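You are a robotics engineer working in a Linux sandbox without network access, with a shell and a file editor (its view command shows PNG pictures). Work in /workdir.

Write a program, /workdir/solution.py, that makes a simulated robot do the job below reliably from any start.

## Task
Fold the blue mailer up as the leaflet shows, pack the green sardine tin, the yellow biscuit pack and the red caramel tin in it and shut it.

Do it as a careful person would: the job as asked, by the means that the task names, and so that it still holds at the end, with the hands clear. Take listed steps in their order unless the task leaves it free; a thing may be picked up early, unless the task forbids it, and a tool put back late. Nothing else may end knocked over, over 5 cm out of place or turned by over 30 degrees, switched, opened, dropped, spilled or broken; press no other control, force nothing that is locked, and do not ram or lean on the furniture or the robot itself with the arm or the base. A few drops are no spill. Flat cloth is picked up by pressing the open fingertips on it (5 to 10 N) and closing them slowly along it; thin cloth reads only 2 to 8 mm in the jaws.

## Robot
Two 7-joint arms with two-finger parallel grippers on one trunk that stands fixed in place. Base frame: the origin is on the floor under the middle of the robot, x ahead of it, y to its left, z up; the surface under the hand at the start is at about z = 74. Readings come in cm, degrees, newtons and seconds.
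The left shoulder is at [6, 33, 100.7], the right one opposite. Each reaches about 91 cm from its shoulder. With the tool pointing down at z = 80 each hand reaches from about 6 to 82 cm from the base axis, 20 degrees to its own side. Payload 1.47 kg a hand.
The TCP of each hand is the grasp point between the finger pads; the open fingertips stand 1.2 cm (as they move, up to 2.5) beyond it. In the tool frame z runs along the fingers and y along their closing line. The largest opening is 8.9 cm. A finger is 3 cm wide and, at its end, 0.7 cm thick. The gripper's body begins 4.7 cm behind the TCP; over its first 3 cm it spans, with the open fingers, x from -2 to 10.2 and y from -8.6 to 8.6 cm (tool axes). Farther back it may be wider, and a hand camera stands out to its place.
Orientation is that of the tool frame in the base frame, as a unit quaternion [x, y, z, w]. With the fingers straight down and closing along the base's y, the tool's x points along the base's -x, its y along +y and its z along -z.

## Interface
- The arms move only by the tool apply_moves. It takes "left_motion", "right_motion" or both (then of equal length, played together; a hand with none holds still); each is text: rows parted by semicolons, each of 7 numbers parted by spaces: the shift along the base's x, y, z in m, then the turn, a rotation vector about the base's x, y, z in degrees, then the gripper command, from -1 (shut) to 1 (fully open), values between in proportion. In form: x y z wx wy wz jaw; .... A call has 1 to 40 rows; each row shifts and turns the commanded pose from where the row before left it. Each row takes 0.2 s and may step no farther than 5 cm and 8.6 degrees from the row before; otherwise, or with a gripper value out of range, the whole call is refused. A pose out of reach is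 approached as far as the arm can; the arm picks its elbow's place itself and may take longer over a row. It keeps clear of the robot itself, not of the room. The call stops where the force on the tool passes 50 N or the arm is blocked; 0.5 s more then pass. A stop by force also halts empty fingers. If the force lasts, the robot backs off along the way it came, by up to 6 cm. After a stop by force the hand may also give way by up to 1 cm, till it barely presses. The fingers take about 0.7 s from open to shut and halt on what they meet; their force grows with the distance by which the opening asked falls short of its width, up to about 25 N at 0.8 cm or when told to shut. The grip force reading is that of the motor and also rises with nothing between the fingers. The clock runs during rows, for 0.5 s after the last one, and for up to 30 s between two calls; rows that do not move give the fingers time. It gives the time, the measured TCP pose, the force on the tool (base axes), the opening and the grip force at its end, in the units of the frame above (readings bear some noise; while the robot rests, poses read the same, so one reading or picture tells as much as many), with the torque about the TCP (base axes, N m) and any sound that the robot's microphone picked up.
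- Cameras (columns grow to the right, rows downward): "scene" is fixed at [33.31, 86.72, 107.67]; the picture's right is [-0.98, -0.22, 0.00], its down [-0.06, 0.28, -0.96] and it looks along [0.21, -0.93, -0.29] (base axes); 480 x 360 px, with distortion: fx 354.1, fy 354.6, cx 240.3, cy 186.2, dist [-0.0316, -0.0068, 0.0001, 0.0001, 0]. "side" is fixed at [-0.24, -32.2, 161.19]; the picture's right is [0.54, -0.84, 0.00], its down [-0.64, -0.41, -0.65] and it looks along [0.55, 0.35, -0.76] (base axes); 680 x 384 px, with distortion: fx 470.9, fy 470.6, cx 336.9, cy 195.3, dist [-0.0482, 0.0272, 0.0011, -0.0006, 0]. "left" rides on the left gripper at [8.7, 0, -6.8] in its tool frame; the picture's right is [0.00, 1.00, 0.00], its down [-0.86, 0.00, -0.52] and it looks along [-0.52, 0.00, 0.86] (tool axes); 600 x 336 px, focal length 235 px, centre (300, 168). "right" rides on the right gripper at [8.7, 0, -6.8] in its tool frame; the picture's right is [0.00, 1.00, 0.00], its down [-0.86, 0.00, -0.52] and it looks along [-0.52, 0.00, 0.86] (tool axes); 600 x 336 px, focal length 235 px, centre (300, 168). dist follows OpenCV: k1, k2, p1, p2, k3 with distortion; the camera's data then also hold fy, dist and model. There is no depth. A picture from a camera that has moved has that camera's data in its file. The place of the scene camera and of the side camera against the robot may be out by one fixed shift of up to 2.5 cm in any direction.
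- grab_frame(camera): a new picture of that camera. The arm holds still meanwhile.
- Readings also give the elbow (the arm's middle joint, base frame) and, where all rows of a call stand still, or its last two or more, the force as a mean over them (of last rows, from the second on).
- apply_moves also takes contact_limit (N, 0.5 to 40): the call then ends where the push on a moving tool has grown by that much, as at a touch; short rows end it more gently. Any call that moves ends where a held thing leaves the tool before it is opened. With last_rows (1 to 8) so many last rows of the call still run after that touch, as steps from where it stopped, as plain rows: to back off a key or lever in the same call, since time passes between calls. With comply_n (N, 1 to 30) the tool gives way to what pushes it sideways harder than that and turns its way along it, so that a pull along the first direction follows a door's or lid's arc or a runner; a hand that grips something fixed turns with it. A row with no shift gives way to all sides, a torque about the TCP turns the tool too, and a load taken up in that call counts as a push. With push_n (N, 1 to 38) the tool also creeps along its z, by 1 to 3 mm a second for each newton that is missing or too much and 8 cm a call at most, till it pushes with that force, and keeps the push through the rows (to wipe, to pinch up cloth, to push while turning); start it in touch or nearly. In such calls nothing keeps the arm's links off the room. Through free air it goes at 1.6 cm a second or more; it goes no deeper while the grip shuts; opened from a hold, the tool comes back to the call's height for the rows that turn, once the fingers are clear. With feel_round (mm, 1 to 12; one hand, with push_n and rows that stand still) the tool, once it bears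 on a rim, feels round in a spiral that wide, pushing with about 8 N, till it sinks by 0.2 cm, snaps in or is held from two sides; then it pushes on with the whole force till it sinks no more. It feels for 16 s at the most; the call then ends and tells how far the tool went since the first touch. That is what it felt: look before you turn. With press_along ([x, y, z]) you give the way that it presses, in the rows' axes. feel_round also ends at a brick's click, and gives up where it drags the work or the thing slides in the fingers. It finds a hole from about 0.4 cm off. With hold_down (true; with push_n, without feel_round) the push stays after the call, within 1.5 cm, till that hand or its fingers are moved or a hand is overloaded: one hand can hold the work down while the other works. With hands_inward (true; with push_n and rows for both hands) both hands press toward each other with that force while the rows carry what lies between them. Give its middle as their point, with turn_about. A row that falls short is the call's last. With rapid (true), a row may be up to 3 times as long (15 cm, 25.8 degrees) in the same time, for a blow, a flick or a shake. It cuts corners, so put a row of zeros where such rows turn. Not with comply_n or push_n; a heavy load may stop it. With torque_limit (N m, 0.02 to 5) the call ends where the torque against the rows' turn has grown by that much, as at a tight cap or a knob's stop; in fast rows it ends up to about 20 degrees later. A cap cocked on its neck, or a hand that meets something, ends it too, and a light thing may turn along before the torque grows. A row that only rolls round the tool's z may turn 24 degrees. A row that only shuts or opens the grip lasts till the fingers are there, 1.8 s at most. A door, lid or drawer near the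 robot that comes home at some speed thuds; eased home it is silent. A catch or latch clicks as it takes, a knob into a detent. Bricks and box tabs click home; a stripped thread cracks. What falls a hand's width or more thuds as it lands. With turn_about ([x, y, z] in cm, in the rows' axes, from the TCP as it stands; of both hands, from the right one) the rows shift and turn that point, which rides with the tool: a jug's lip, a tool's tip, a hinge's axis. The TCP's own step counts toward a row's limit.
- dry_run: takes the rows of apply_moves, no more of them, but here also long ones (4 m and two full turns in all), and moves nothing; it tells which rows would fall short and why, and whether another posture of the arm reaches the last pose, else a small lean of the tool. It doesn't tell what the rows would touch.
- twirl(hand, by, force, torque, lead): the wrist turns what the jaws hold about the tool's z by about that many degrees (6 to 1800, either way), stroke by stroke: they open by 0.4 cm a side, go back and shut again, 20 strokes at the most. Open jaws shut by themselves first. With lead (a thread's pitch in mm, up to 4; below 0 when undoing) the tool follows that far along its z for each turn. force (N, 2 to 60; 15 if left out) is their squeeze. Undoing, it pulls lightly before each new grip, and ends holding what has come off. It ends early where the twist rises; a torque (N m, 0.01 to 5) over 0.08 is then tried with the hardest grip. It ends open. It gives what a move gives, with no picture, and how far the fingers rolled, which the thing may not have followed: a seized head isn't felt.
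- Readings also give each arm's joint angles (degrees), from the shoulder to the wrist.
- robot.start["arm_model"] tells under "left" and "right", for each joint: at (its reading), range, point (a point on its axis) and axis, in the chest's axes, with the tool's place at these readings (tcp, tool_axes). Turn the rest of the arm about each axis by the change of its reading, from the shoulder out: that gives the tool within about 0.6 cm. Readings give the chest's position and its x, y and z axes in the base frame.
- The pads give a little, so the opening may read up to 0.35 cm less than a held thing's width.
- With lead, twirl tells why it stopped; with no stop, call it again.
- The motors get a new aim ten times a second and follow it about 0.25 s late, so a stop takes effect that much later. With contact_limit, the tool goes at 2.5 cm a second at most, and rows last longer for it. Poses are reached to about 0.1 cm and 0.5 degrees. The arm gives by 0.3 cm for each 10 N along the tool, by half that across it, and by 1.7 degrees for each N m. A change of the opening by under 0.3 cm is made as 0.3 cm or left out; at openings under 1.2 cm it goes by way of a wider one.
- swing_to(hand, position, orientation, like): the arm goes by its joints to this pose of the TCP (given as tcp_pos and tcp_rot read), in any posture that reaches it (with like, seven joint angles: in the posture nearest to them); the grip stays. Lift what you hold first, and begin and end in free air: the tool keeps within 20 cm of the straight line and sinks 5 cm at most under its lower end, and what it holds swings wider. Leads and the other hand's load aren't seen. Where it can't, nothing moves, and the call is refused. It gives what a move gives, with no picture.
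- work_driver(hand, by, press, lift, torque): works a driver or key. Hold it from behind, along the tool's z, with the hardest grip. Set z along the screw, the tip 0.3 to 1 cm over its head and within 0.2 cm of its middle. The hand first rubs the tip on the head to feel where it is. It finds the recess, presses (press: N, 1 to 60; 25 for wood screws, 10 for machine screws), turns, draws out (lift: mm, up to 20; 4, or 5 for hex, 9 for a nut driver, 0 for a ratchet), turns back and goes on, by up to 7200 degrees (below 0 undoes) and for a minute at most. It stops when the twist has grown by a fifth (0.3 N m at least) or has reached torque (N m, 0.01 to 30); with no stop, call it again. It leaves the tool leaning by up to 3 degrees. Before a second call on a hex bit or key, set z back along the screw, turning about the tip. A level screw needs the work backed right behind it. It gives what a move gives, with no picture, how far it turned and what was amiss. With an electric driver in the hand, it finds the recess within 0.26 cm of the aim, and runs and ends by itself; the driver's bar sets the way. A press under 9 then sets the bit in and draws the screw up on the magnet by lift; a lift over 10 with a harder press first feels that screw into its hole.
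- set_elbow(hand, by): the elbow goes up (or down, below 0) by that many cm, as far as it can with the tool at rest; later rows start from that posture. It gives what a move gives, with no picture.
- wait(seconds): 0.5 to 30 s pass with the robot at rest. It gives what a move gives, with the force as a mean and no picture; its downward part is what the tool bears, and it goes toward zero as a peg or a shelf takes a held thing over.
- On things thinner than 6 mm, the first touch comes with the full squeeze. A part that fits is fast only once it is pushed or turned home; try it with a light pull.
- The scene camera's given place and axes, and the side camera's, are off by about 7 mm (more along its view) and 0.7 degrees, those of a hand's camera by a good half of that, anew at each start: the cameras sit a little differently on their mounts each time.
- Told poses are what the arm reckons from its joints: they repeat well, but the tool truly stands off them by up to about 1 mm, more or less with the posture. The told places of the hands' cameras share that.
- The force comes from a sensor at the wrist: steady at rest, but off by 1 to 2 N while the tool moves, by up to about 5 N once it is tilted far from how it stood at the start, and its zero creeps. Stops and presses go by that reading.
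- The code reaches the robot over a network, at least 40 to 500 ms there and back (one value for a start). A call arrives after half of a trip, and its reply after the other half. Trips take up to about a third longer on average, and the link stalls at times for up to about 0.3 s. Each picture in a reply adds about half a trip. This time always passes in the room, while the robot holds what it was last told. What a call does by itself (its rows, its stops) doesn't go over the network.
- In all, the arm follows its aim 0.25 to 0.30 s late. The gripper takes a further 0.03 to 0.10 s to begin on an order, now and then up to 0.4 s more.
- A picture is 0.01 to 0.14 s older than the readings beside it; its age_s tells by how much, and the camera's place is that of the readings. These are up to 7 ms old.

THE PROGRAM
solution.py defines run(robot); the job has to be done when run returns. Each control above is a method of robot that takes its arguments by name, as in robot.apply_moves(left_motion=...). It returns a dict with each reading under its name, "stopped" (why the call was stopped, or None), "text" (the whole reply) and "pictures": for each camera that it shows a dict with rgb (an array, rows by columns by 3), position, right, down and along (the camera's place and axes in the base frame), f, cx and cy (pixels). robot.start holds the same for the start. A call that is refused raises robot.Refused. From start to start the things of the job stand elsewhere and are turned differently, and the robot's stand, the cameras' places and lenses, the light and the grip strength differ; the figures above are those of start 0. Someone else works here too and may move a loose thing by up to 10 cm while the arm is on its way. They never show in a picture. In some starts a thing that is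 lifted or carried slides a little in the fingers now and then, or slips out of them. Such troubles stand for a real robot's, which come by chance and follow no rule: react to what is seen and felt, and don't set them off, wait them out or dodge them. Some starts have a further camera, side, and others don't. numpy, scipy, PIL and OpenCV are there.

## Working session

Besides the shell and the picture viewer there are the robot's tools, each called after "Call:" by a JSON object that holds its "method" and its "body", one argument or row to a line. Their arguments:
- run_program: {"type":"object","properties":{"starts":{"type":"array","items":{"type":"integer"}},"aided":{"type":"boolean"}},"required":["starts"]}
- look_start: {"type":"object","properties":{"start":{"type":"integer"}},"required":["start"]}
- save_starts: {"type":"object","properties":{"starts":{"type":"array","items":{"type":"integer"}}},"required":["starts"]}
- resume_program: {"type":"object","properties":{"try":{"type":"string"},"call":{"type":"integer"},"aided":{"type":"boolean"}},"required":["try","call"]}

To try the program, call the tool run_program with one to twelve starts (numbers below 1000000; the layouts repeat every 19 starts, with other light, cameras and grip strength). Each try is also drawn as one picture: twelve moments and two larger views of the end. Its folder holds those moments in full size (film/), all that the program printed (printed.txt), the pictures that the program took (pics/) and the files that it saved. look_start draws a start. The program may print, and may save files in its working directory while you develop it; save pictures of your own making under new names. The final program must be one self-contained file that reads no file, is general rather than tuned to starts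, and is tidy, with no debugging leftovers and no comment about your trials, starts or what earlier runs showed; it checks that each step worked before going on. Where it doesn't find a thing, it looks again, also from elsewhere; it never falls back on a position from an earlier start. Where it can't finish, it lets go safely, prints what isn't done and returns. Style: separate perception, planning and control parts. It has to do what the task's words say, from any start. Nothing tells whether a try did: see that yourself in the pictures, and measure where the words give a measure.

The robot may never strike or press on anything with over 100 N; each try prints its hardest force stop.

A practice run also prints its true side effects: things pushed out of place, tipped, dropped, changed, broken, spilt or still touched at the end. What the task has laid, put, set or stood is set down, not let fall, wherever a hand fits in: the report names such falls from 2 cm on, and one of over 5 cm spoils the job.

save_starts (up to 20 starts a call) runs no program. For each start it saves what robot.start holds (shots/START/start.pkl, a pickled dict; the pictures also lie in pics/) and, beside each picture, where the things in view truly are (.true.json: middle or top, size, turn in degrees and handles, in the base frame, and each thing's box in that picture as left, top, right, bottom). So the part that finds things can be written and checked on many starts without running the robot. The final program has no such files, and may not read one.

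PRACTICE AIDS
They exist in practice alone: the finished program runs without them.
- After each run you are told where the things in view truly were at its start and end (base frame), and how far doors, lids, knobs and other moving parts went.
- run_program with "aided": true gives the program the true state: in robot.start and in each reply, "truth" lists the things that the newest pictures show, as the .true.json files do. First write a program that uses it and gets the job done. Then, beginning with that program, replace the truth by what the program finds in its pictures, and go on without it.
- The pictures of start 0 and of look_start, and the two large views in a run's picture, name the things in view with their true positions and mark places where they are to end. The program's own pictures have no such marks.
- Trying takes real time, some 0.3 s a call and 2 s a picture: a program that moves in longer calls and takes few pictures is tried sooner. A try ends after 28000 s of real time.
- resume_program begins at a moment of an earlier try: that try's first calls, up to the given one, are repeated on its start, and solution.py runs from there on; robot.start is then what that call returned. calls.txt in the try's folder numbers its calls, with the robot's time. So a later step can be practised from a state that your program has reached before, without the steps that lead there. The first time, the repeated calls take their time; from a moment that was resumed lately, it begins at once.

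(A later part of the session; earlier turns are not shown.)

```bash
cd /workdir; ls; ls dev; cat X; cat L; wc -l dev/*.py; cat dev/lib2.py
```

```text
L
X
dev
geo_truth.py
ls_truth.py
pics
runs
shots
solution.py
start0
ik1.py
kin.py
lib0.py
lib1.py
lib2.py
rect.py
show.py
steps.py
topdown.py
#!/bin/bash
cat /workdir/dev/lib2.py /workdir/dev/steps.py - > /workdir/solution.py
#!/bin/bash
cat $(ls -d /workdir/runs/* | tail -1)/log.txt | sed 's/the force on the tool changed by as much as was asked; the commanded pose now lies on the row.s line, as far along as the tool got/TOUCH/; s/  */ /g' | cut -c1-${1:-330}
   29 dev/ik1.py
   44 dev/kin.py
   34 dev/lib0.py
  177 dev/lib1.py
  253 dev/lib2.py
   16 dev/rect.py
   18 dev/show.py
  210 dev/steps.py
   23 dev/topdown.py
  804 total
import numpy as np, cv2, pickle, time, json
from scipy.spatial.transform import Rotation as Rot

def rz(d): return Rot.from_euler('z', d, degrees=True).as_matrix()
def ry(d): return Rot.from_euler('y', d, degrees=True).as_matrix()
def rx(d): return Rot.from_euler('x', d, degrees=True).as_matrix()
def V(*a): return np.array(a, float)
def unit(v): return np.asarray(v, float) / np.linalg.norm(v)
def sind(a): return np.sin(np.radians(a))
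def cosd(a): return np.cos(np.radians(a))
DOWN = np.diag([-1., 1., -1.])
HANDS = ('left', 'right')
def tipz(w): return -2.99 + np.sqrt(5.5 ** 2 - (w / 2 - .9) ** 2)
def down(cam):
    "tool straight down, camera side at this azimuth"
    return rz(cam - 180) @ DOWN
def fm(v, n=1): return '(' + ','.join(('%.*f' % (n, x)).replace('0.', '.') if abs(x) < 1 else '%.*f' % (n, x) for x in v) + ')'
LOG = open('log.txt', 'w')
def log(*a):
    print(*a, file=LOG); LOG.flush()
SHORT = {'front wall':'F','back wall':'B','left front ear':'lfe','right front ear':'rfe','left back ear':'lbe','right back ear':'rbe','left outer wall':'lo','left wall top':'lt','left inner wall':'li','right outer wall':'ro','right wall top':'rt','right inner wall':'ri','lid':'L','tuck flap':'T','left lid wing':'lw','right lid wing':'rw'}


class ArmModel:
    """Forward and inverse kinematics of one arm from the screw axes that the robot reports."""

    def __init__(self, start, hand):
        model = start['arm_model'][hand]
        chest = np.array(start['chest position'], float)
        self.at = np.radians(model['at'])
        self.limits = np.radians(model['range'])
        self.points = np.array(model['point'], float) + chest
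        self.axes = np.array([unit(a) for a in model['axis']])
        self.tcp = np.array(model['tcp'], float) + chest
        self.tool = Rot.from_matrix(np.array(model['tool_axes'], float).T).as_matrix()

    def forward(self, q):
        """Tool position and rotation, and each joint's point and axis, at joint angles q (radians)."""
        turns = Rot.from_rotvec(self.axes * (q - self.at)[:, None]).as_matrix()
        R, t = np.eye(3), np.zeros(3)
        points, axes = np.empty((7, 3)), np.empty((7, 3))
        for i in range(7):
            points[i], axes[i] = R @ self.points[i] + t, R @ self.axes[i]
            R = R @ turns[i]
            t = points[i] - R @ self.points[i]
        return R @ self.tcp + t, R @ self.tool, points, axes

    def solve(self, q, p, R, rounds=12):
        """Joint angles near q that give the pose, and what is left of the error (cm)."""
        for _ in range(rounds):
            here, turned, points, axes = self.forward(q)
            error = np.r_[p - here, 20 * Rot.from_matrix(R @ turned.T).as_rotvec()]
            if np.linalg.norm(error) < 0.05:
                break
            J = np.c_[np.cross(axes, here - points), 20 * axes].T
            q = q + J.T @ np.linalg.solve(J @ J.T + 2 * np.eye(6), error)
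        return q, np.linalg.norm(error)

    def follow(self, q, poses):
        """Joint angles at the end of a path, and the least margin to a joint's end on the way (degrees)."""
        margin = 180.0
        for p, R in poses:
            q, error = self.solve(q, p, R)
            room = np.degrees(np.minimum(q - self.limits[:, 0], self.limits[:, 1] - q).min())
            margin = min(margin, room, 180.0 if error < 0.3 else -10 * error)
        return q, margin

class Halt(Exception): pass
def run(robot):
    try: main(robot)
    except Halt: log('HALT')

class Rig:
    def __init__(s, robot, n=0):
        s.robot = robot; s.last = robot.start; s.n = n; s.T = {}; s.lenient = False; s.stale = set(HANDS)
        s.cmd = {h: s.pose(h) for h in HANDS}
        s.w = {h: s.last[h + '_grip_width'] for h in HANDS}
        s.note(robot.start)
        st = robot.start if 'arm_model' in robot.start else pickle.load(open('/workdir/shots/0/start.pkl', 'rb'))
        s.arm = {h: ArmModel(st, h) for h in HANDS}
        s.frame()
    def note(s, r):
        s.seen = {t['name']: t for t in r.get('truth', [])}
        s.T.update(s.seen)
    def frame(s):
        P, Q = [], []
        for n, q in (('back wall', (0, 6.65)), ('front wall', (0, -6.65)), ('right outer wall', (10.82, 0)), ('left outer wall', (-10.82, 0))):
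            if 'blue mailer ' + n in s.seen: P.append(s.seen['blue mailer ' + n]['pivot'][:2]); Q.append(q)
        m = s.seen.get('blue mailer')
        if m: P.append(m['centre'][:2]); Q.append((0, 0))
        if not P: log('  no frame'); s.O = getattr(s, 'O', V(*s.T['blue mailer']['centre'][:2], 74.) if 'blue mailer' in s.T else V(40, 10, 74)); s.B = getattr(s, 'B', rz(-90)); return
        p = np.array(P) @ [1, 1j]; q = np.array(Q) @ [1, 1j]
        e = ((p - p.mean()) * np.conj(q - q.mean())).sum()
        for n, sg in (('back wall', 1), ('front wall', -1), ('right outer wall', 1j), ('left outer wall', -1j)):
            if 'blue mailer ' + n in s.seen: e += 30 * sg * (np.array(s.seen['blue mailer ' + n]['axis'][:2]) @ [1, 1j])
        if m: e += 30 * np.exp(1j * np.radians(m['yaw']))
        e /= abs(e); o = p.mean() - e * q.mean()
        s.O = V(o.real, o.imag, 74.0); s.B = rz(np.degrees(np.angle(e)))
    def pose(s, h):
        return np.array(s.last[h + '_tcp_pos'], float), Rot.from_quat(s.last[h + '_tcp_rot']).as_matrix()
    def state(s):
        a = ' '.join('%s=%.0f' % (v, s.seen['blue mailer ' + k]['now']) for k, v in SHORT.items() if 'blue mailer ' + k in s.seen and abs(s.seen['blue mailer ' + k]['now']) > .5)
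        m = s.seen.get('blue mailer')
        b = ' box=%s y%.0f t%.0f' % (fm(m['centre']), m['yaw'], m['tilt']) if m else ''
        old, s.oldb = getattr(s, 'oldb', ''), b
        return a + (b if b != old else '')
    def report(s, tag, hands):
        t = ''
        for h in hands:
            p, R = s.pose(h)
            t += ' %s:%s e%s f%s' % (h[0], fm(s.tip(h), 1), fm(s.B.T @ (p - s.cmd[h][0]), 2), fm(s.B.T @ s.last[h + '_force'], 1))
        for h in HANDS:
            if h not in hands and np.linalg.norm(s.last[h + '_force']) > 2: t += ' %s:f%s' % (h[0], fm(s.B.T @ s.last[h + '_force'], 0))
        extra = [l for l in s.last['text'].split('\n') if not any(l.startswith(k) for k in ('clock', 'left_', 'right_', 'chest', 'left joints', 'right joints', 'truth', 'stops so far'))]
        if tag.startswith('touch'): extra = [l for l in extra if 'as much as was asked' not in l]
        if tag.endswith('^') and not extra: return
        log('#%d %s t=%.0f%s | %s %s' % (s.n, tag, s.last['clock'], t, s.state(), extra or ''))
    def tcp(s, tip, R, w, pt=(0, 0, 0)):
        "box-frame fingertip pose -> base TCP pose"
        R = s.B @ R
        return s.O + s.B @ np.asarray(tip, float) - R @ (V(0, 0, tipz(w)) + pt), R, w
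    def rows(s, h, way, step, turn):
        out = []; p0, R0 = s.cmd[h]
        for (p, R, w), n in zip(way, step):
            rv = Rot.from_matrix(R @ R0.T).as_rotvec(degrees=True)
            out += [' '.join('%.6f' % v for v in [*((p - p0) / n / 100), *(rv / n), np.clip(w / 8.87 * 2 - 1, -1, 1)])] * n
            p0, R0 = p, R
        return out
    def play(s, tag='', step=3.0, turn=8.0, hold=0, **kw):
        ways = {h: kw.pop(h) for h in HANDS if h in kw}
        ways = {h: (w if isinstance(w, list) else [w]) for h, w in ways.items()}
        m = max(len(w) for w in ways.values())
        ways = {h: w + [w[-1]] * (m - len(w) + hold) for h, w in ways.items()}
        ns = np.ones(m + hold, int)
        for h, way in ways.items():
            p0, R0 = s.cmd[h]
            for i, (p, R, w) in enumerate(way):
                ns[i] = max(ns[i], np.ceil(np.linalg.norm(p - p0) / step - 1e-6), np.ceil(np.degrees(Rot.from_matrix(R @ R0.T).magnitude()) / turn - 1e-6))
                p0, R0 = p, R
        rows = {h: s.rows(h, w, ns, turn) for h, w in ways.items()}
        for i in range(0, ns.sum(), 40):
            s.last = s.robot.apply_moves(**{h + '_motion': ';'.join(r[i:i + 40]) for h, r in rows.items()}, **kw); s.n += 1
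            s.note(s.last)
            if s.last['stopped']: break
        for h, w in ways.items():
            s.cmd[h] = w[-1][:2]; s.w[h] = w[-1][2]
        s.report(tag, ways)
        if 'short by' in s.last['text'] and not s.lenient: raise Halt
        for h in ways:
            if s.last['stopped'] or 'short' in s.last['text'] or (h in s.stale and np.linalg.norm(s.last[h + '_force']) < 2):
                s.cmd[h] = s.pose(h); s.stale.discard(h)
            if 'push_n' in kw:
                p, R = s.pose(h); s.cmd[h] = (p - np.array(s.last[h + '_force']) * V(.06, .06, .03), s.cmd[h][1]); s.stale.add(h)
        return s.last
    def shift(s, h, d, w=None):
        return s.cmd[h][0] + s.B @ V(*d), s.cmd[h][1], s.w[h] if w is None else w
    def ang(s, k):
        return s.T['blue mailer ' + {v: k for k, v in SHORT.items()}[k]]['now']
    def tip(s, h, pt=(0, 0, 0)):
        p, R = s.pose(h)
        return s.B.T @ (p + R @ (V(0, 0, tipz(s.last[h + '_grip_width'])) + pt) - s.O)
    def pic(s, cam):
        r = s.robot.grab_frame(camera=cam); s.n += 1; s.note(r)
        c = r['pictures'][cam]
        cv2.imwrite('p%03d_%s.png' % (s.n, cam), c['rgb'][..., ::-1])
        pickle.dump(dict({k: v for k, v in c.items() if k != 'rgb'}, truth=s.seen), open('p%03d_%s.pkl' % (s.n, cam), 'wb'))
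        return c
    def yaw_to(s, h, tip, cam, w, via):
        "travel with the tool down, camera azimuth (box frame) going from via to cam without wrapping"
        p0 = s.cmd[h][0]; p1 = s.tcp(tip, down(cam), w)[0]
        return [(p0 + (p1 - p0) * k / 6, s.B @ down(via + (cam - via) * k / 6), w) for k in range(1, 7)]
    def route(s, h, goal, lift=0):
        "waypoints to goal, rolling about the tool's z whichever way the wrist allows"
        p0, R0 = s.cmd[h]; p1, R1, w = goal
        z0, z1 = R0[:, 2], R1[:, 2]
        ax = np.cross(z0, z1); sw = ax / (np.linalg.norm(ax) + 1e-9) * np.arctan2(np.linalg.norm(ax), z0 @ z1)
        D = (Rot.from_rotvec(sw).as_matrix() @ R0).T @ R1
        roll = np.degrees(np.arctan2(D[1, 0], D[0, 0]))
        best = None
        for r in (roll, roll - 360 * np.sign(roll)):
            n = int(max(1, np.ceil(np.hypot(r, np.degrees(np.linalg.norm(sw))) / 7.9), np.ceil(np.linalg.norm(p1 - p0) / 3)))
            way = [(p0 + (p1 - p0) * t + V(0, 0, lift * np.sin(np.pi * t)), Rot.from_rotvec(sw * t).as_matrix() @ R0 @ rz(r * t), w) for t in np.arange(1, n + 1) / n]
            q, m = s.arm[h].follow(np.radians(s.last[h + '_joint angles']), [x[:2] for x in way[1::2] + way[-1:]])
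            sc = min(m, 20) - abs(r) / 1000
            if best is None or sc > best[0]: best = sc, way, q, m
        s.pred = np.degrees(best[2]).round()
        if best[3] < 5: log('   route margin', h, round(best[3], 1), s.pred)
        return best[1]

    def G(s, tip, cam, az=0, lean=0, w=0, pt=(0, 0, 0), m=1):
        "box-frame pose of a finger point; m=-1 mirrors it to the left side"
        tip = V(*tip); pt = V(*pt)
        if m < 0: tip[0] *= -1; pt[1] *= -1; cam = 180 - cam; az = 180 - az
        return s.tcp(tip, Rot.from_rotvec(V(-sind(az), cosd(az), 0) * lean, degrees=True).as_matrix() @ down(cam), w, pt)
    def up(s, h, z, w=None):
        p, R = s.cmd[h]
        return V(p[0], p[1], max(p[2], 74 + z)), R, s.w[h] if w is None else w
    def posture(s, h, poses):
        arm = s.arm[h]; p, R = poses[0][:2]; side = 1 if h == 'left' else -1
        d = p - 25 * R[:, 2] - arm.points[0]; az = np.arctan2(d[1], d[0]); best = None
        dense = [poses[0][:2]]
        for p1, R1, *_ in poses[1:]:
            p0, R0 = dense[-1]; rv = Rot.from_matrix(R1 @ R0.T).as_rotvec()
            n = int(max(1, np.ceil(np.linalg.norm(p1 - p0) / 5), np.ceil(np.linalg.norm(rv) / .3)))
            dense += [(p0 + (p1 - p0) * t, Rot.from_rotvec(rv * t).as_matrix() @ R0) for t in np.arange(1, n + 1) / n]
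        for bias in (0, 30, -30):
            q = np.r_[az, np.radians([10, 0, 100, 0, 70, 0])]
            here, R0 = arm.forward(q)[:2]
            z0, z1 = R0[:, 2], R[:, 2]; ax = np.cross(z0, z1); sw = ax / (np.linalg.norm(ax) + 1e-9) * np.arctan2(np.linalg.norm(ax), z0 @ z1)
            for t in (.25, .5, .75, 1, 1):
                q[2] = np.radians(bias * side)
                q, e = arm.solve(q, here + (p - here) * t, Rot.from_rotvec(sw * t).as_matrix() @ R0)
            D = arm.forward(q)[1].T @ R
            roll = np.arctan2(D[1, 0], D[0, 0]) * np.sign(arm.forward(q)[3][6] @ z1)
            q[6] = (q[6] + roll + np.pi) % (2 * np.pi) - np.pi
            q, e = arm.solve(q, p, R)
            m = arm.follow(q, dense)[1]
            sc = min(m, 15) - abs(bias) / 10
            if best is None or sc > best[0]: best = sc, q, m
            if m > 15: break
        if best[2] < 8: log('   margin', h, round(best[2], 1), np.degrees(best[1]).round())
        return np.degrees(best[1])
    def go(s, h, goal, z, tag='go', then=()):
        "up to height z, swing across, down"
        top = s.up(h, z, goal[2])
        s.play(tag + '^', step=4, **{h: top})
        hover = (V(*goal[0][:2], max(goal[0][2], 74 + z)), goal[1], goal[2])
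        s.swing(h, hover, [goal, *then])
        return s.play(tag, step=4, **{h: goal})
    def travel(s, h, goal, z, tag='travel^', via=()):
        "up to height z, straight across, down"
        way = [s.up(h, z)]
        for v in via: way.append((s.O + s.B @ V(*v), way[-1][1], s.w[h]))
        keep = s.cmd[h]; s.cmd[h] = way[-1][:2]
        way += s.route(h, (V(*goal[0][:2], max(goal[0][2], 74 + z)), goal[1], goal[2])) + [goal]
        s.cmd[h] = keep
        return s.play(tag, step=4, **{h: way})
    def swing(s, h, pose, then=()):
        q = s.posture(h, [pose, *then])
        s.last = s.robot.swing_to(hand=h, position=pose[0].tolist(), orientation=Rot.from_matrix(pose[1]).as_quat().tolist(), like=q.tolist()); s.n += 1
        s.cmd[h] = pose[:2]; s.stale.discard(h)
        log('#%d swing %s %s' % (s.n, h[0], np.round(s.last[h + '_joint angles']).astype(int).tolist()), s.last['stopped'] or '')
    def press(s, h, n=20, lean=(0, 0, 0)):
        "lean: sideways force (box frame) that the blank is to put on the hand"
        s.play('touch^', contact_limit=4, step=.4, **{h: s.shift(h, (0, 0, -2.5))})
        kw = dict(push_n=n, hold_down=True, press_along=[0, 0, -1])
        back = s.B.T @ unit((s.arm[h].points[0] - s.cmd[h][0]) * V(1, 1, 0))
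        s.play('press^', hold=3, step=.15, **kw, **{h: s.shift(h, back * .02 * n)})
        f = (s.B.T @ s.last[h + '_force'] - lean) * V(1, 1, 0)
        s.play('ease', hold=3, step=.2, **kw, **{h: s.shift(h, f * .065)})
        if s.last['stopped']: raise Halt
    def see(s):
        s.pic('side'); a = dict(s.seen); s.pic('scene'); s.seen = {**a, **s.seen}; s.frame(); log('#%d =' % s.n, s.state(), fm(s.O, 2))
```

```bash
cd /workdir; cat dev/steps.py; cat dev/ik1.py; cat dev/show.py
```

```text
def yaw_of(g): return np.degrees(np.arctan2(g.B[1, 0], g.B[0, 0]))
def swivel(g, by):
    "left finger pushes the left panel's edge"
    sg = np.sign(by); h = 'left'
    start = V(-23.3, sg * 8.0, 0); pivot = V(14.5, 6, 0)
    g.go(h, g.G(start + V(0, 0, 1.2), 0), 6)
    g.play('touch', contact_limit=3, step=.3, left=g.shift(h, (0, 0, -2.5)))
    z = g.tip(h)[2] + .03
    c = V(-23.3, sg * 6.85, z)
    g.play('swivel', step=1, left=[g.G(c, 0)] + [g.G(pivot + rz(a) @ (c - pivot), a) for a in np.linspace(0, by, 8)[1:]])
    g.play('up', left=g.up(h, 8))

def drag(g, h, x, y):
    d = V(x, y, 74) - g.O
    g.go(h, g.G((0, 4, 1.5), 0), 6)
    g.play('touch', contact_limit=4, step=.4, **{h: g.shift(h, (0, 0, -2.5))})
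    p, R = g.cmd[h]
    g.play('drag', push_n=14, press_along=[0, 0, -1], step=.7, **{h: [(p, R, 0)] * 3 + [(p + d + unit(d) * .6, R, 0)]})
    g.play('up', **{h: g.up(h, 10)})

def hinge_pt(theta, r, off):
    "outward distance from the hinge and height of a point r along a panel and off behind its mid-plane"
    return r * cosd(theta) + off * sind(theta), .15 + r * sind(theta) - off * cosd(theta)



def turn_about(axis, deg): return Rot.from_rotvec(V(*axis) * deg, degrees=True).as_matrix()
def force(g, h): return g.B.T @ np.array(g.last[h + '_force'])
def park(g, h):
    s = 1 if h == 'left' else -1
    g.play('park^', step=4, **{h: g.up(h, 16)})
    g.swing(h, (V(38, 50 * s if s > 0 else -22, 100), DOWN @ rz(180), g.w[h]))

def pry(g, h, edge, az, cam, hinge_az, r, angles, push, name, w=8.87, gap=.7, lean=3, z=10):
    "pad against the panel's edge at 'edge' (X,Y); az: outward normal of the edge; r: distance to the hinge"
    out = V(cosd(az), sind(az), 0); e = V(*edge, 0); rad = V(cosd(hinge_az), sind(hinge_az), 0)
    pt = V(0, w / 2 * np.sign(down(cam)[:, 1] @ out), 0)
    if z: g.travel(h, g.G(e + gap * out + V(0, 0, .8), cam, az, lean, w, pt), z)
    else: g.play('go^', **{h: g.G(e + gap * out + V(0, 0, .8), cam, az, lean, w, pt)})
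    zero = force(g, h)
    g.play('touch^', contact_limit=3, step=.3, **{h: g.shift(h, (0, 0, -2))})
    z0 = g.tip(h, pt)[2]; give = push / 11; s = ''; ok = True; met = False
    for th in angles:
        T = turn_about(np.cross(rad, V(0, 0, 1)), th)
        g.play('^', step=.3, **{h: g.G(e - r * rad + T @ (r * rad - give * out) + V(0, 0, z0 + .03 * push * min(1, th / 6)), cam, az, lean, w, pt)})
        f = T.T @ (force(g, h) - zero); A = f @ out
        s += ' %d:%.0f A%.1f N%.1f' % (th, g.ang(name), A, -f[2])
        if met and A < .25 * push: ok = False; break
        met = met or A > .4 * push
        if met: give += np.clip((push - A) / 11, -.3, .3) * (th > 0)
    g.play('off', **{h: g.shift(h, T @ out * (give + .8) + out * .7)})
    log('  pry', name, 'z0 %.2f give %.2f' % (z0, give), s)
    return ok and met

def fold_front(g):
    h = 'left'; X = -6.5
    g.go('right', g.G((0, 0, 1.5), 90, 0, 35), 10); g.press('right', 28, (0, 6, 0))
    g.see()
    for k in range(3):
        if pry(g, h, (X, -14.15), 270, 180, 270, 7.5, (0, 4, 8, 12, 16, 20, 25, 30, 35), 11, 'F', z=0 if k else 10): break
        g.see()
    else: raise Halt
    g.see()
    def edge(th, over, r, w, lean=20):
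        d, z = hinge_pt(th, r, .15)
        return g.G((X, -6.65 - d, z), 180, 270, lean, w, (0, -w / 2, -over))
    g.play('under^', left=[g.G((X, -15.3, 3), 180, 270, 20, 5, (0, -2.5, 0)), g.G((X, -15.2, .45), 180, 270, 20, 5, (0, -2.5, 0))])
    g.play('sweep', step=1, left=[edge(th, .6 + (th - 8) / 32, 7.15, 5 - (th - 8) / 25) for th in range(8, 71, 5)])
    if g.ang('F') < 50: raise Halt
    g.play('grip', step=.5, hold=2, left=[pinch_front(g, 70, 1.5), pinch_front(g, 70)])
    park(g, 'right')
def pinch_front(g, th, w=0, X=-6.5):
    d, z = hinge_pt(th, 4.8, 0)
    return g.G((X, -6.65 - d, z), 180, 270, 90 - th, w)

def carry(g, h, x, y, yaw=-90):
    "moves the blank by the held wall"
    p, R = g.cmd[h]; O1 = V(x, y, 74); d = (yaw - yaw_of(g) + 180) % 360 - 180
    way = [(g.O + (O1 - g.O) * t + rz(d * t) @ (p - g.O) + V(0, 0, .15), rz(d * t) @ R, g.w[h]) for t in (0, .25, .5, .75, 1)]
    way.append((way[-1][0] - V(0, 0, .15),) + way[-1][1:])
    g.O = O1; g.B = rz(yaw)
    g.play('carry', step=1.5, turn=4, **{h: way})

def axes(z, y):
    z = unit(z); y = unit(y - (y @ z) * z)
    return np.c_[np.cross(y, z), y, z]
def lid_push(g, th, X=-12.6, side=-1):
    u, n, l = V(0, cosd(th), sind(th)), V(0, -sind(th), cosd(th)), V(-1, 0, 0)
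    e, a, w = np.interp(th, (0, 60), (36, 0)), np.interp(th, (0, 80), (0, 28)), np.interp(th, (20, 70), (8.87, 1.6))
    R = axes(-(cosd(e) * (cosd(a) * l + sind(a) * u) + sind(e) * n), side * n)
    return g.tcp(V(X, 6.65, .15) + 16.5 * u + np.interp(th, (0, 30), (.8, -.15)) * n, R, w, (0, -side * w / 2, 0))
def pry_back(g):
    h = 'left'
    g.go('right', g.G((3, 0, 1.5), 180, 0, 25), 12); g.press('right', 20)
    g.see()
    for k in range(3):
        if pry(g, h, (-12, 25.85), 108.4, 18.4, 90, 19.2, (0, 3, 7, 12, 18, 25, 33, 42), 6, 'B', z=0 if k else 14): break
        g.see()
    else: raise Halt
def sweep_back(g, side=-1, top=146):
    h = 'left'; g.see()
    at = lambda th, X=-12.6: lid_push(g, th, X, side)
    g.go(h, at(0, -22), 20, 'go^', then=[at(th) for th in range(0, 141, 20)])
    g.play('in', step=1.5, left=at(0))
    g.play('sweep', step=2, left=[at(th) for th in range(6, 85, 6)])
    if g.ang('B') < 50: raise Halt
    g.play('back', step=2, left=[at(th) for th in range(78, 29, -6)])
    g.go('right', g.G((22.5, 0, 1.5), 0, w=8.87), 14); g.press('right', 25)
    g.see()
    g.play('over', step=2, left=[at(th) for th in np.linspace(30, top, 19)[1:]])
    g.robot.wait(seconds=15); g.n += 1
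    g.play('back', step=2, left=[at(th) for th in np.linspace(top, 80, 11)[1:]])
    g.play('out', left=[at(80, -24)])

def hold_front(g, h, X, cam):
    g.go(h, g.G((X * 4, -8, 20), cam, w=5), 14, 'go^')
    g.play('go^', **{h: g.G((X, -7.4, 10), cam, w=5)})
    g.play('down^', **{h: g.G((X, -7.4, 4.6), cam, w=5)})
    g.play('pinch', hold=2, **{h: [g.G((X, -6.65, 4.6), cam, w=2.5), g.G((X, -6.65, 4.6), cam, w=0)]})
def bear(g, h, n=10):
    g.play('bear', hold=4, push_n=n, hold_down=True, press_along=[0, 0, -1], **{h: g.shift(h, (0, 0, 0))})

def ear_pose(g, m, k, al, rho, z=1.7, off=0):
    "m: +1 right, -1 left; k: +1 back, -1 front"
    t, n = V(cosd(al), -k * sind(al), 0), V(sind(al), k * cosd(al), 0)
    c = V(10.5, k * (6.65 + (.5 if k > 0 else 0)), z) + rho * t + n * (.15 + off + .37 * abs(n[0]) + 1.6 * abs(n[1]))
    return g.G(c, 270, 0, 55, 0, m=m)
def fold_ears(g, h, m, top=142):
    for k in (-1, 1):
        arc = [ear_pose(g, m, k, al, np.interp(al, (80, 135), (4.3, 4.9))) for al in np.linspace(0, top, 13)]
        if k < 0: g.go(h, ear_pose(g, m, k, 0, 4.3, off=2), 12, 'go^', then=arc)
        else: g.play('round^', **{h: [g.G((19.5, 0, 2.5), 270, 0, 55, m=m), ear_pose(g, m, k, 0, 9, 2.5, 2), ear_pose(g, m, k, 0, 4.3, off=2)]})
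        g.play('ear', step=1.2, **{h: arc})
        g.robot.wait(seconds=3); g.n += 1
        g.play('out', step=1.5, **{h: [arc[-3], arc[-5], g.G((15, k * 2, 2), 270, 0, 55, m=m)]})

def wall_pose(g, m, a, bc, r, lean, w):
    "leading fingertip on the inner wall's outer face"
    psi = a + bc; u = lambda d: V(cosd(d), 0, sind(d))
    n = u(psi - 90)
    P = V(10.82, 0, .15) + 7.51 * u(a) + .69 * u(a + bc / 2) + r * u(psi) + .15 * n
    lead = u(180 - lean)
    sg = np.sign(down(270)[0, 1]) * -1
    return g.G(P, 270, 0, lean, w, (0, sg * (w / 2 + (.65 if lead @ n < 0 else 0)), 0), m=m)
def raise_side(g, h, m):
    nm = 'r' if m > 0 else 'l'
    for k in range(3):
        if pry(g, h, (26.35 * m, 0), 90 - 90 * m, 270, 90 - 90 * m, 7.7, (0, 6, 13, 20, 28, 37, 47, 58), 8, nm + 'i', w=7, lean=4, z=0 if k else 6): break
        g.see()
    else: raise Halt
    u = lambda d: V(cosd(d), 0, sind(d))
    def tip(a, bc, r, lean, w=5): return g.G(V(10.82, 0, .15) + 8.2 * u(a) + r * u(a + bc) + .15 * u(a + bc - 90), 270, 0, lean, w, (0, -SG * w / 2, 0), m=m)
    g.play('under^', **{h: [tip(0, 30, 10, 20), tip(0, 7, 8.6, 40)]})
    g.play('in', step=1, **{h: [tip(0, 8, 6.5, 40), tip(0, 18, 5.3, 40), tip(0, 35, 4.5, 40)]})
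    g.play('lift', step=1, **{h: [tip(a, 40, 4.3, max(0, 40 - a)) for a in range(10, 81, 10)]})
    g.play('up', **{h: [tip(60, 30, 5, 0), g.G((18, 0, 18), 270, w=5, m=m)]})
SG = -np.sign(down(270)[0, 1])
def roll_side(g, h, m):
    g.play('behind', **{h: [g.up(h, 18), g.G((25, 0, 17), 270, 0, 20, m=m), g.G((25, 0, 7), 270, 0, 45, m=m)]})
    g.play('sweep', step=1.5, **{h: [wall_pose(g, m, a, min(45, a - 10), 5.0, 45 - (a - 30) / 4, 8.87 * np.clip((a - 45) / 45, 0, 1)) for a in range(30, 91, 10)]})
    g.play('fold', step=1.2, **{h: [wall_pose(g, m, 91, bc, 5.6, np.interp(bc, (45, 90), (30, 20)), 8.87) for bc in range(60, 91, 15)]})
    for bcs in ((100, 110, 120), (130, 140, 150), (160, 170)):
        way = []
        for bc in bcs:
            r = np.interp(bc, (90, 150), (5.6, 4.4)); lean = np.interp(bc, (90, 140), (20, 0))
            w = min(8.87, (1.0 + r * sind(bc) + np.interp(bc, (90, 125), (1.8, 0))) / cosd(lean))
            way.append(wall_pose(g, m, 90, bc, r, lean, w))
        g.play('roll', step=1, hold=1, **{h: way})
    g.play('down', step=.6, **{h: [g.G((10.45, 0, 3.2), 270, w=1.5, m=m), g.G((10.45, 0, 1.1), 270, w=1.5, m=m)]})
    g.play('snug', hold=3, **{h: g.shift(h, (0, 0, 0), .8)})
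    for z in (.9, .3, .3, .3, .3, .3, .3, .3):
        g.play('press', step=.3, hold=1, **{h: g.shift(h, (0, 0, -z))})
        if 'click' in g.last['text'] or g.last[h + '_force'][2] > 33: break
    else: raise Halt

def press_ears(g, h, m, n=15):
    at = lambda th, dz=0: g.G((10.9, 6.65 - 3.2 * sind(th) + 7.15 * cosd(th) - .33 - 3.25, .15 + 7.0 * sind(th) + 3.2 * cosd(th) + dz), 0, w=6.5, m=m)
    g.go(h, at(72, 1.2), 12, 'go^')
    g.play('touch', contact_limit=3, step=.3, **{h: g.shift(h, (0, 0, -2))})
    g.play('drag', step=.4, **{h: [at(th, -.25) for th in range(72, 91, 3)]})
    bear(g, h, n)
def let_go(g, h, z=12):
    g.play('open^', hold=2, **{h: g.shift(h, (0, 0, 0), 4)})
    g.play('up', **{h: g.up(h, z)})

def hold_wall(g, h, m):
    g.go(h, g.G((10.47, -2.5, 10), 270, w=4, m=m), 12, 'go^')
    g.play('hold', hold=3, **{h: [g.G((10.47, -2.5, 4.2), 270, w=4, m=m), g.G((10.47, -2.5, 4.2), 270, w=0, m=m)]}); bear(g, h, 8)
def tuck_pose(g, m, th, w, X=5.2):
    t = V(0, -sind(th), cosd(th)); z = V(-m, 0, 0)
    return g.tcp(V(m * X, 6.85, 20.6) + 4.2 * t, axes(z, np.cross(z, t)), w)
def fold_tuck(g, h, m, top=112):
    arc = [tuck_pose(g, m, th, 1.0) for th in np.linspace(0, top, 15)]
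    g.play('clear^', **{h: [g.up(h, 14), g.G((22, -3, 20), 270, w=5, m=m)]})
    g.swing(h, tuck_pose(g, m, 0, 5, 20), arc)
    g.play('in', hold=2, **{h: [tuck_pose(g, m, 0, 5), arc[0]]})
    g.play('tuck', **{h: arc})
    g.play('out', **{h: [tuck_pose(g, m, 70, 3), tuck_pose(g, m, 70, 3, 20)]})
def wing_pose(g, m, al, rho, off=0):
    t, n = V(cosd(al), -sind(al), 0), V(sind(al), cosd(al), 0)
    c = V(9.7, 6.85, 15) + rho * t + n * (.15 + off + .17 * abs(n[0]) + 1.6 * abs(n[1]))
    return g.G(c, 270, 0, 75, 0, m=m)
def fold_wing(g, h, m, top=180):
    arc = [wing_pose(g, m, al, np.interp(al, (0, 80, 150), (5, 4.5, 5.4))) for al in np.linspace(0, top, 19)]
    g.swing(h, wing_pose(g, m, 0, 12, 2.5), arc)
    g.play('in^', **{h: wing_pose(g, m, 0, 5, 2.5)})
    g.play('wing', step=1.2, **{h: arc})
    g.robot.wait(seconds=3); g.n += 1
    g.play('out', step=1.5, **{h: arc[-2:8:-2] + [wing_pose(g, m, 90, 4.5, 10)]})
import os; os.chdir('/tmp')
exec(open('/workdir/dev/lib2.py').read()); exec(open('/workdir/dev/steps.py').read())
class Fake: start = pickle.load(open('/workdir/shots/7/start.pkl','rb'))
g = Rig(Fake())
def ev(h, poses):
    q = np.radians(g.posture(h, poses)); arm = g.arm[h]; m = 180; j4 = 180; Q = []
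    for p, R, *_ in poses:
        q, mm = arm.follow(q, [(p, R)]); m = min(m, mm); Q.append(np.degrees(q))
    Q = np.array(Q)
    return '%4.0f J4>%3.0f J5 %4.0f J6 %4.0f J7 %4.0f..%4.0f' % (m, Q[:, 3].min(), Q[np.abs(Q[:, 4]).argmax(), 4], Q[:, 5].max(), Q[:, 6].min(), Q[:, 6].max())
def sets():
    return dict(
      shovel=('left', [lid_push(g, 0, -22)] + [lid_push(g, th) for th in range(0, 141, 20)]),
      Fover=('left', [pinch_front(g, th) for th in range(90, 139, 12)]),
      lear=('left', [ear_pose(g, -1, k, al, 4.5) for k in (-1, 1) for al in (0, 70, 140)]),
      rear=('right', [ear_pose(g, 1, k, al, 4.5) for k in (-1, 1) for al in (0, 70, 140)]),
      lroll=('left', [g.G((27, 0, 1), 270, 0, l, m=-1) for l in (0, 20, 40)] + [g.G((x, 0, 8), 270, 0, l, m=-1) for x, l in ((20, 45), (10, 30), (6, 20), (10, 0))]),
      rroll=('right', [g.G((27, 0, 1), 270, 0, l) for l in (0, 20, 40)] + [g.G((x, 0, 8), 270, 0, l) for x, l in ((20, 45), (10, 30), (6, 20), (10, 0))]),
      rF=('right', [g.G((6, -6.65, 4.6), 0)]),
      lwing=('left', [wing_pose(g, -1, al, 5) for al in range(0, 181, 45)]),
      rwing=('right', [wing_pose(g, 1, al, 5) for al in range(0, 181, 45)]),
      tuck=('right', [tuck_pose(g, 1, th, 1) for th in range(0, 113, 16)]),
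      pack=('right', [g.G((x, 0, z), 270, w=5) for x, z in ((0, 14), (2, 1), (-3, 1))]),
      )
import sys
for x, y, yaw in eval(sys.argv[1]):
    g.O = V(x, y, 74); g.B = rz(yaw); print('==', x, y, yaw)
    for k, (h, poses) in sets().items():
        if len(sys.argv) < 3 or k in sys.argv[2:]: print('  %-7s' % k, ev(h, poses))
import sys,glob,cv2,numpy as np
# show.py run scale cols names...
import os
if os.path.exists('/workdir/pics/a.png'): os.remove('/workdir/pics/a.png')
run=sorted(glob.glob('/workdir/runs/*'))[-1] if sys.argv[1]=='-' else glob.glob('/workdir/runs/%03d_*'%int(sys.argv[1]))[0]
sc=float(sys.argv[2]); cols=int(sys.argv[3]); ims=[]
names=sys.argv[4:]
fs=[]
if not names: fs=sorted(glob.glob(run+'/p[0-9]*.png'))
for n in names:
    fs+=sorted(glob.glob(run+'/p%03d_*.png'%int(n))) if n.isdigit() else sorted(glob.glob(run+'/'+n))
for f in fs:
    im=cv2.imread(f); im=cv2.resize(im,None,fx=sc,fy=sc,interpolation=cv2.INTER_CUBIC if sc>1 else cv2.INTER_AREA)
    cv2.putText(im,f.split('/')[-1][:-4],(5,20),0,.6,(0,0,255),2); ims.append(im)
H=max(i.shape[0] for i in ims);W=max(i.shape[1] for i in ims)
ims=[cv2.copyMakeBorder(i,0,H-i.shape[0],0,W-i.shape[1],0) for i in ims]
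while len(ims)%cols: ims.append(ims[0]*0)
cv2.imwrite('/workdir/pics/a.png',np.vstack([np.hstack(ims[i:i+cols]) for i in range(0,len(ims),cols)]))
```

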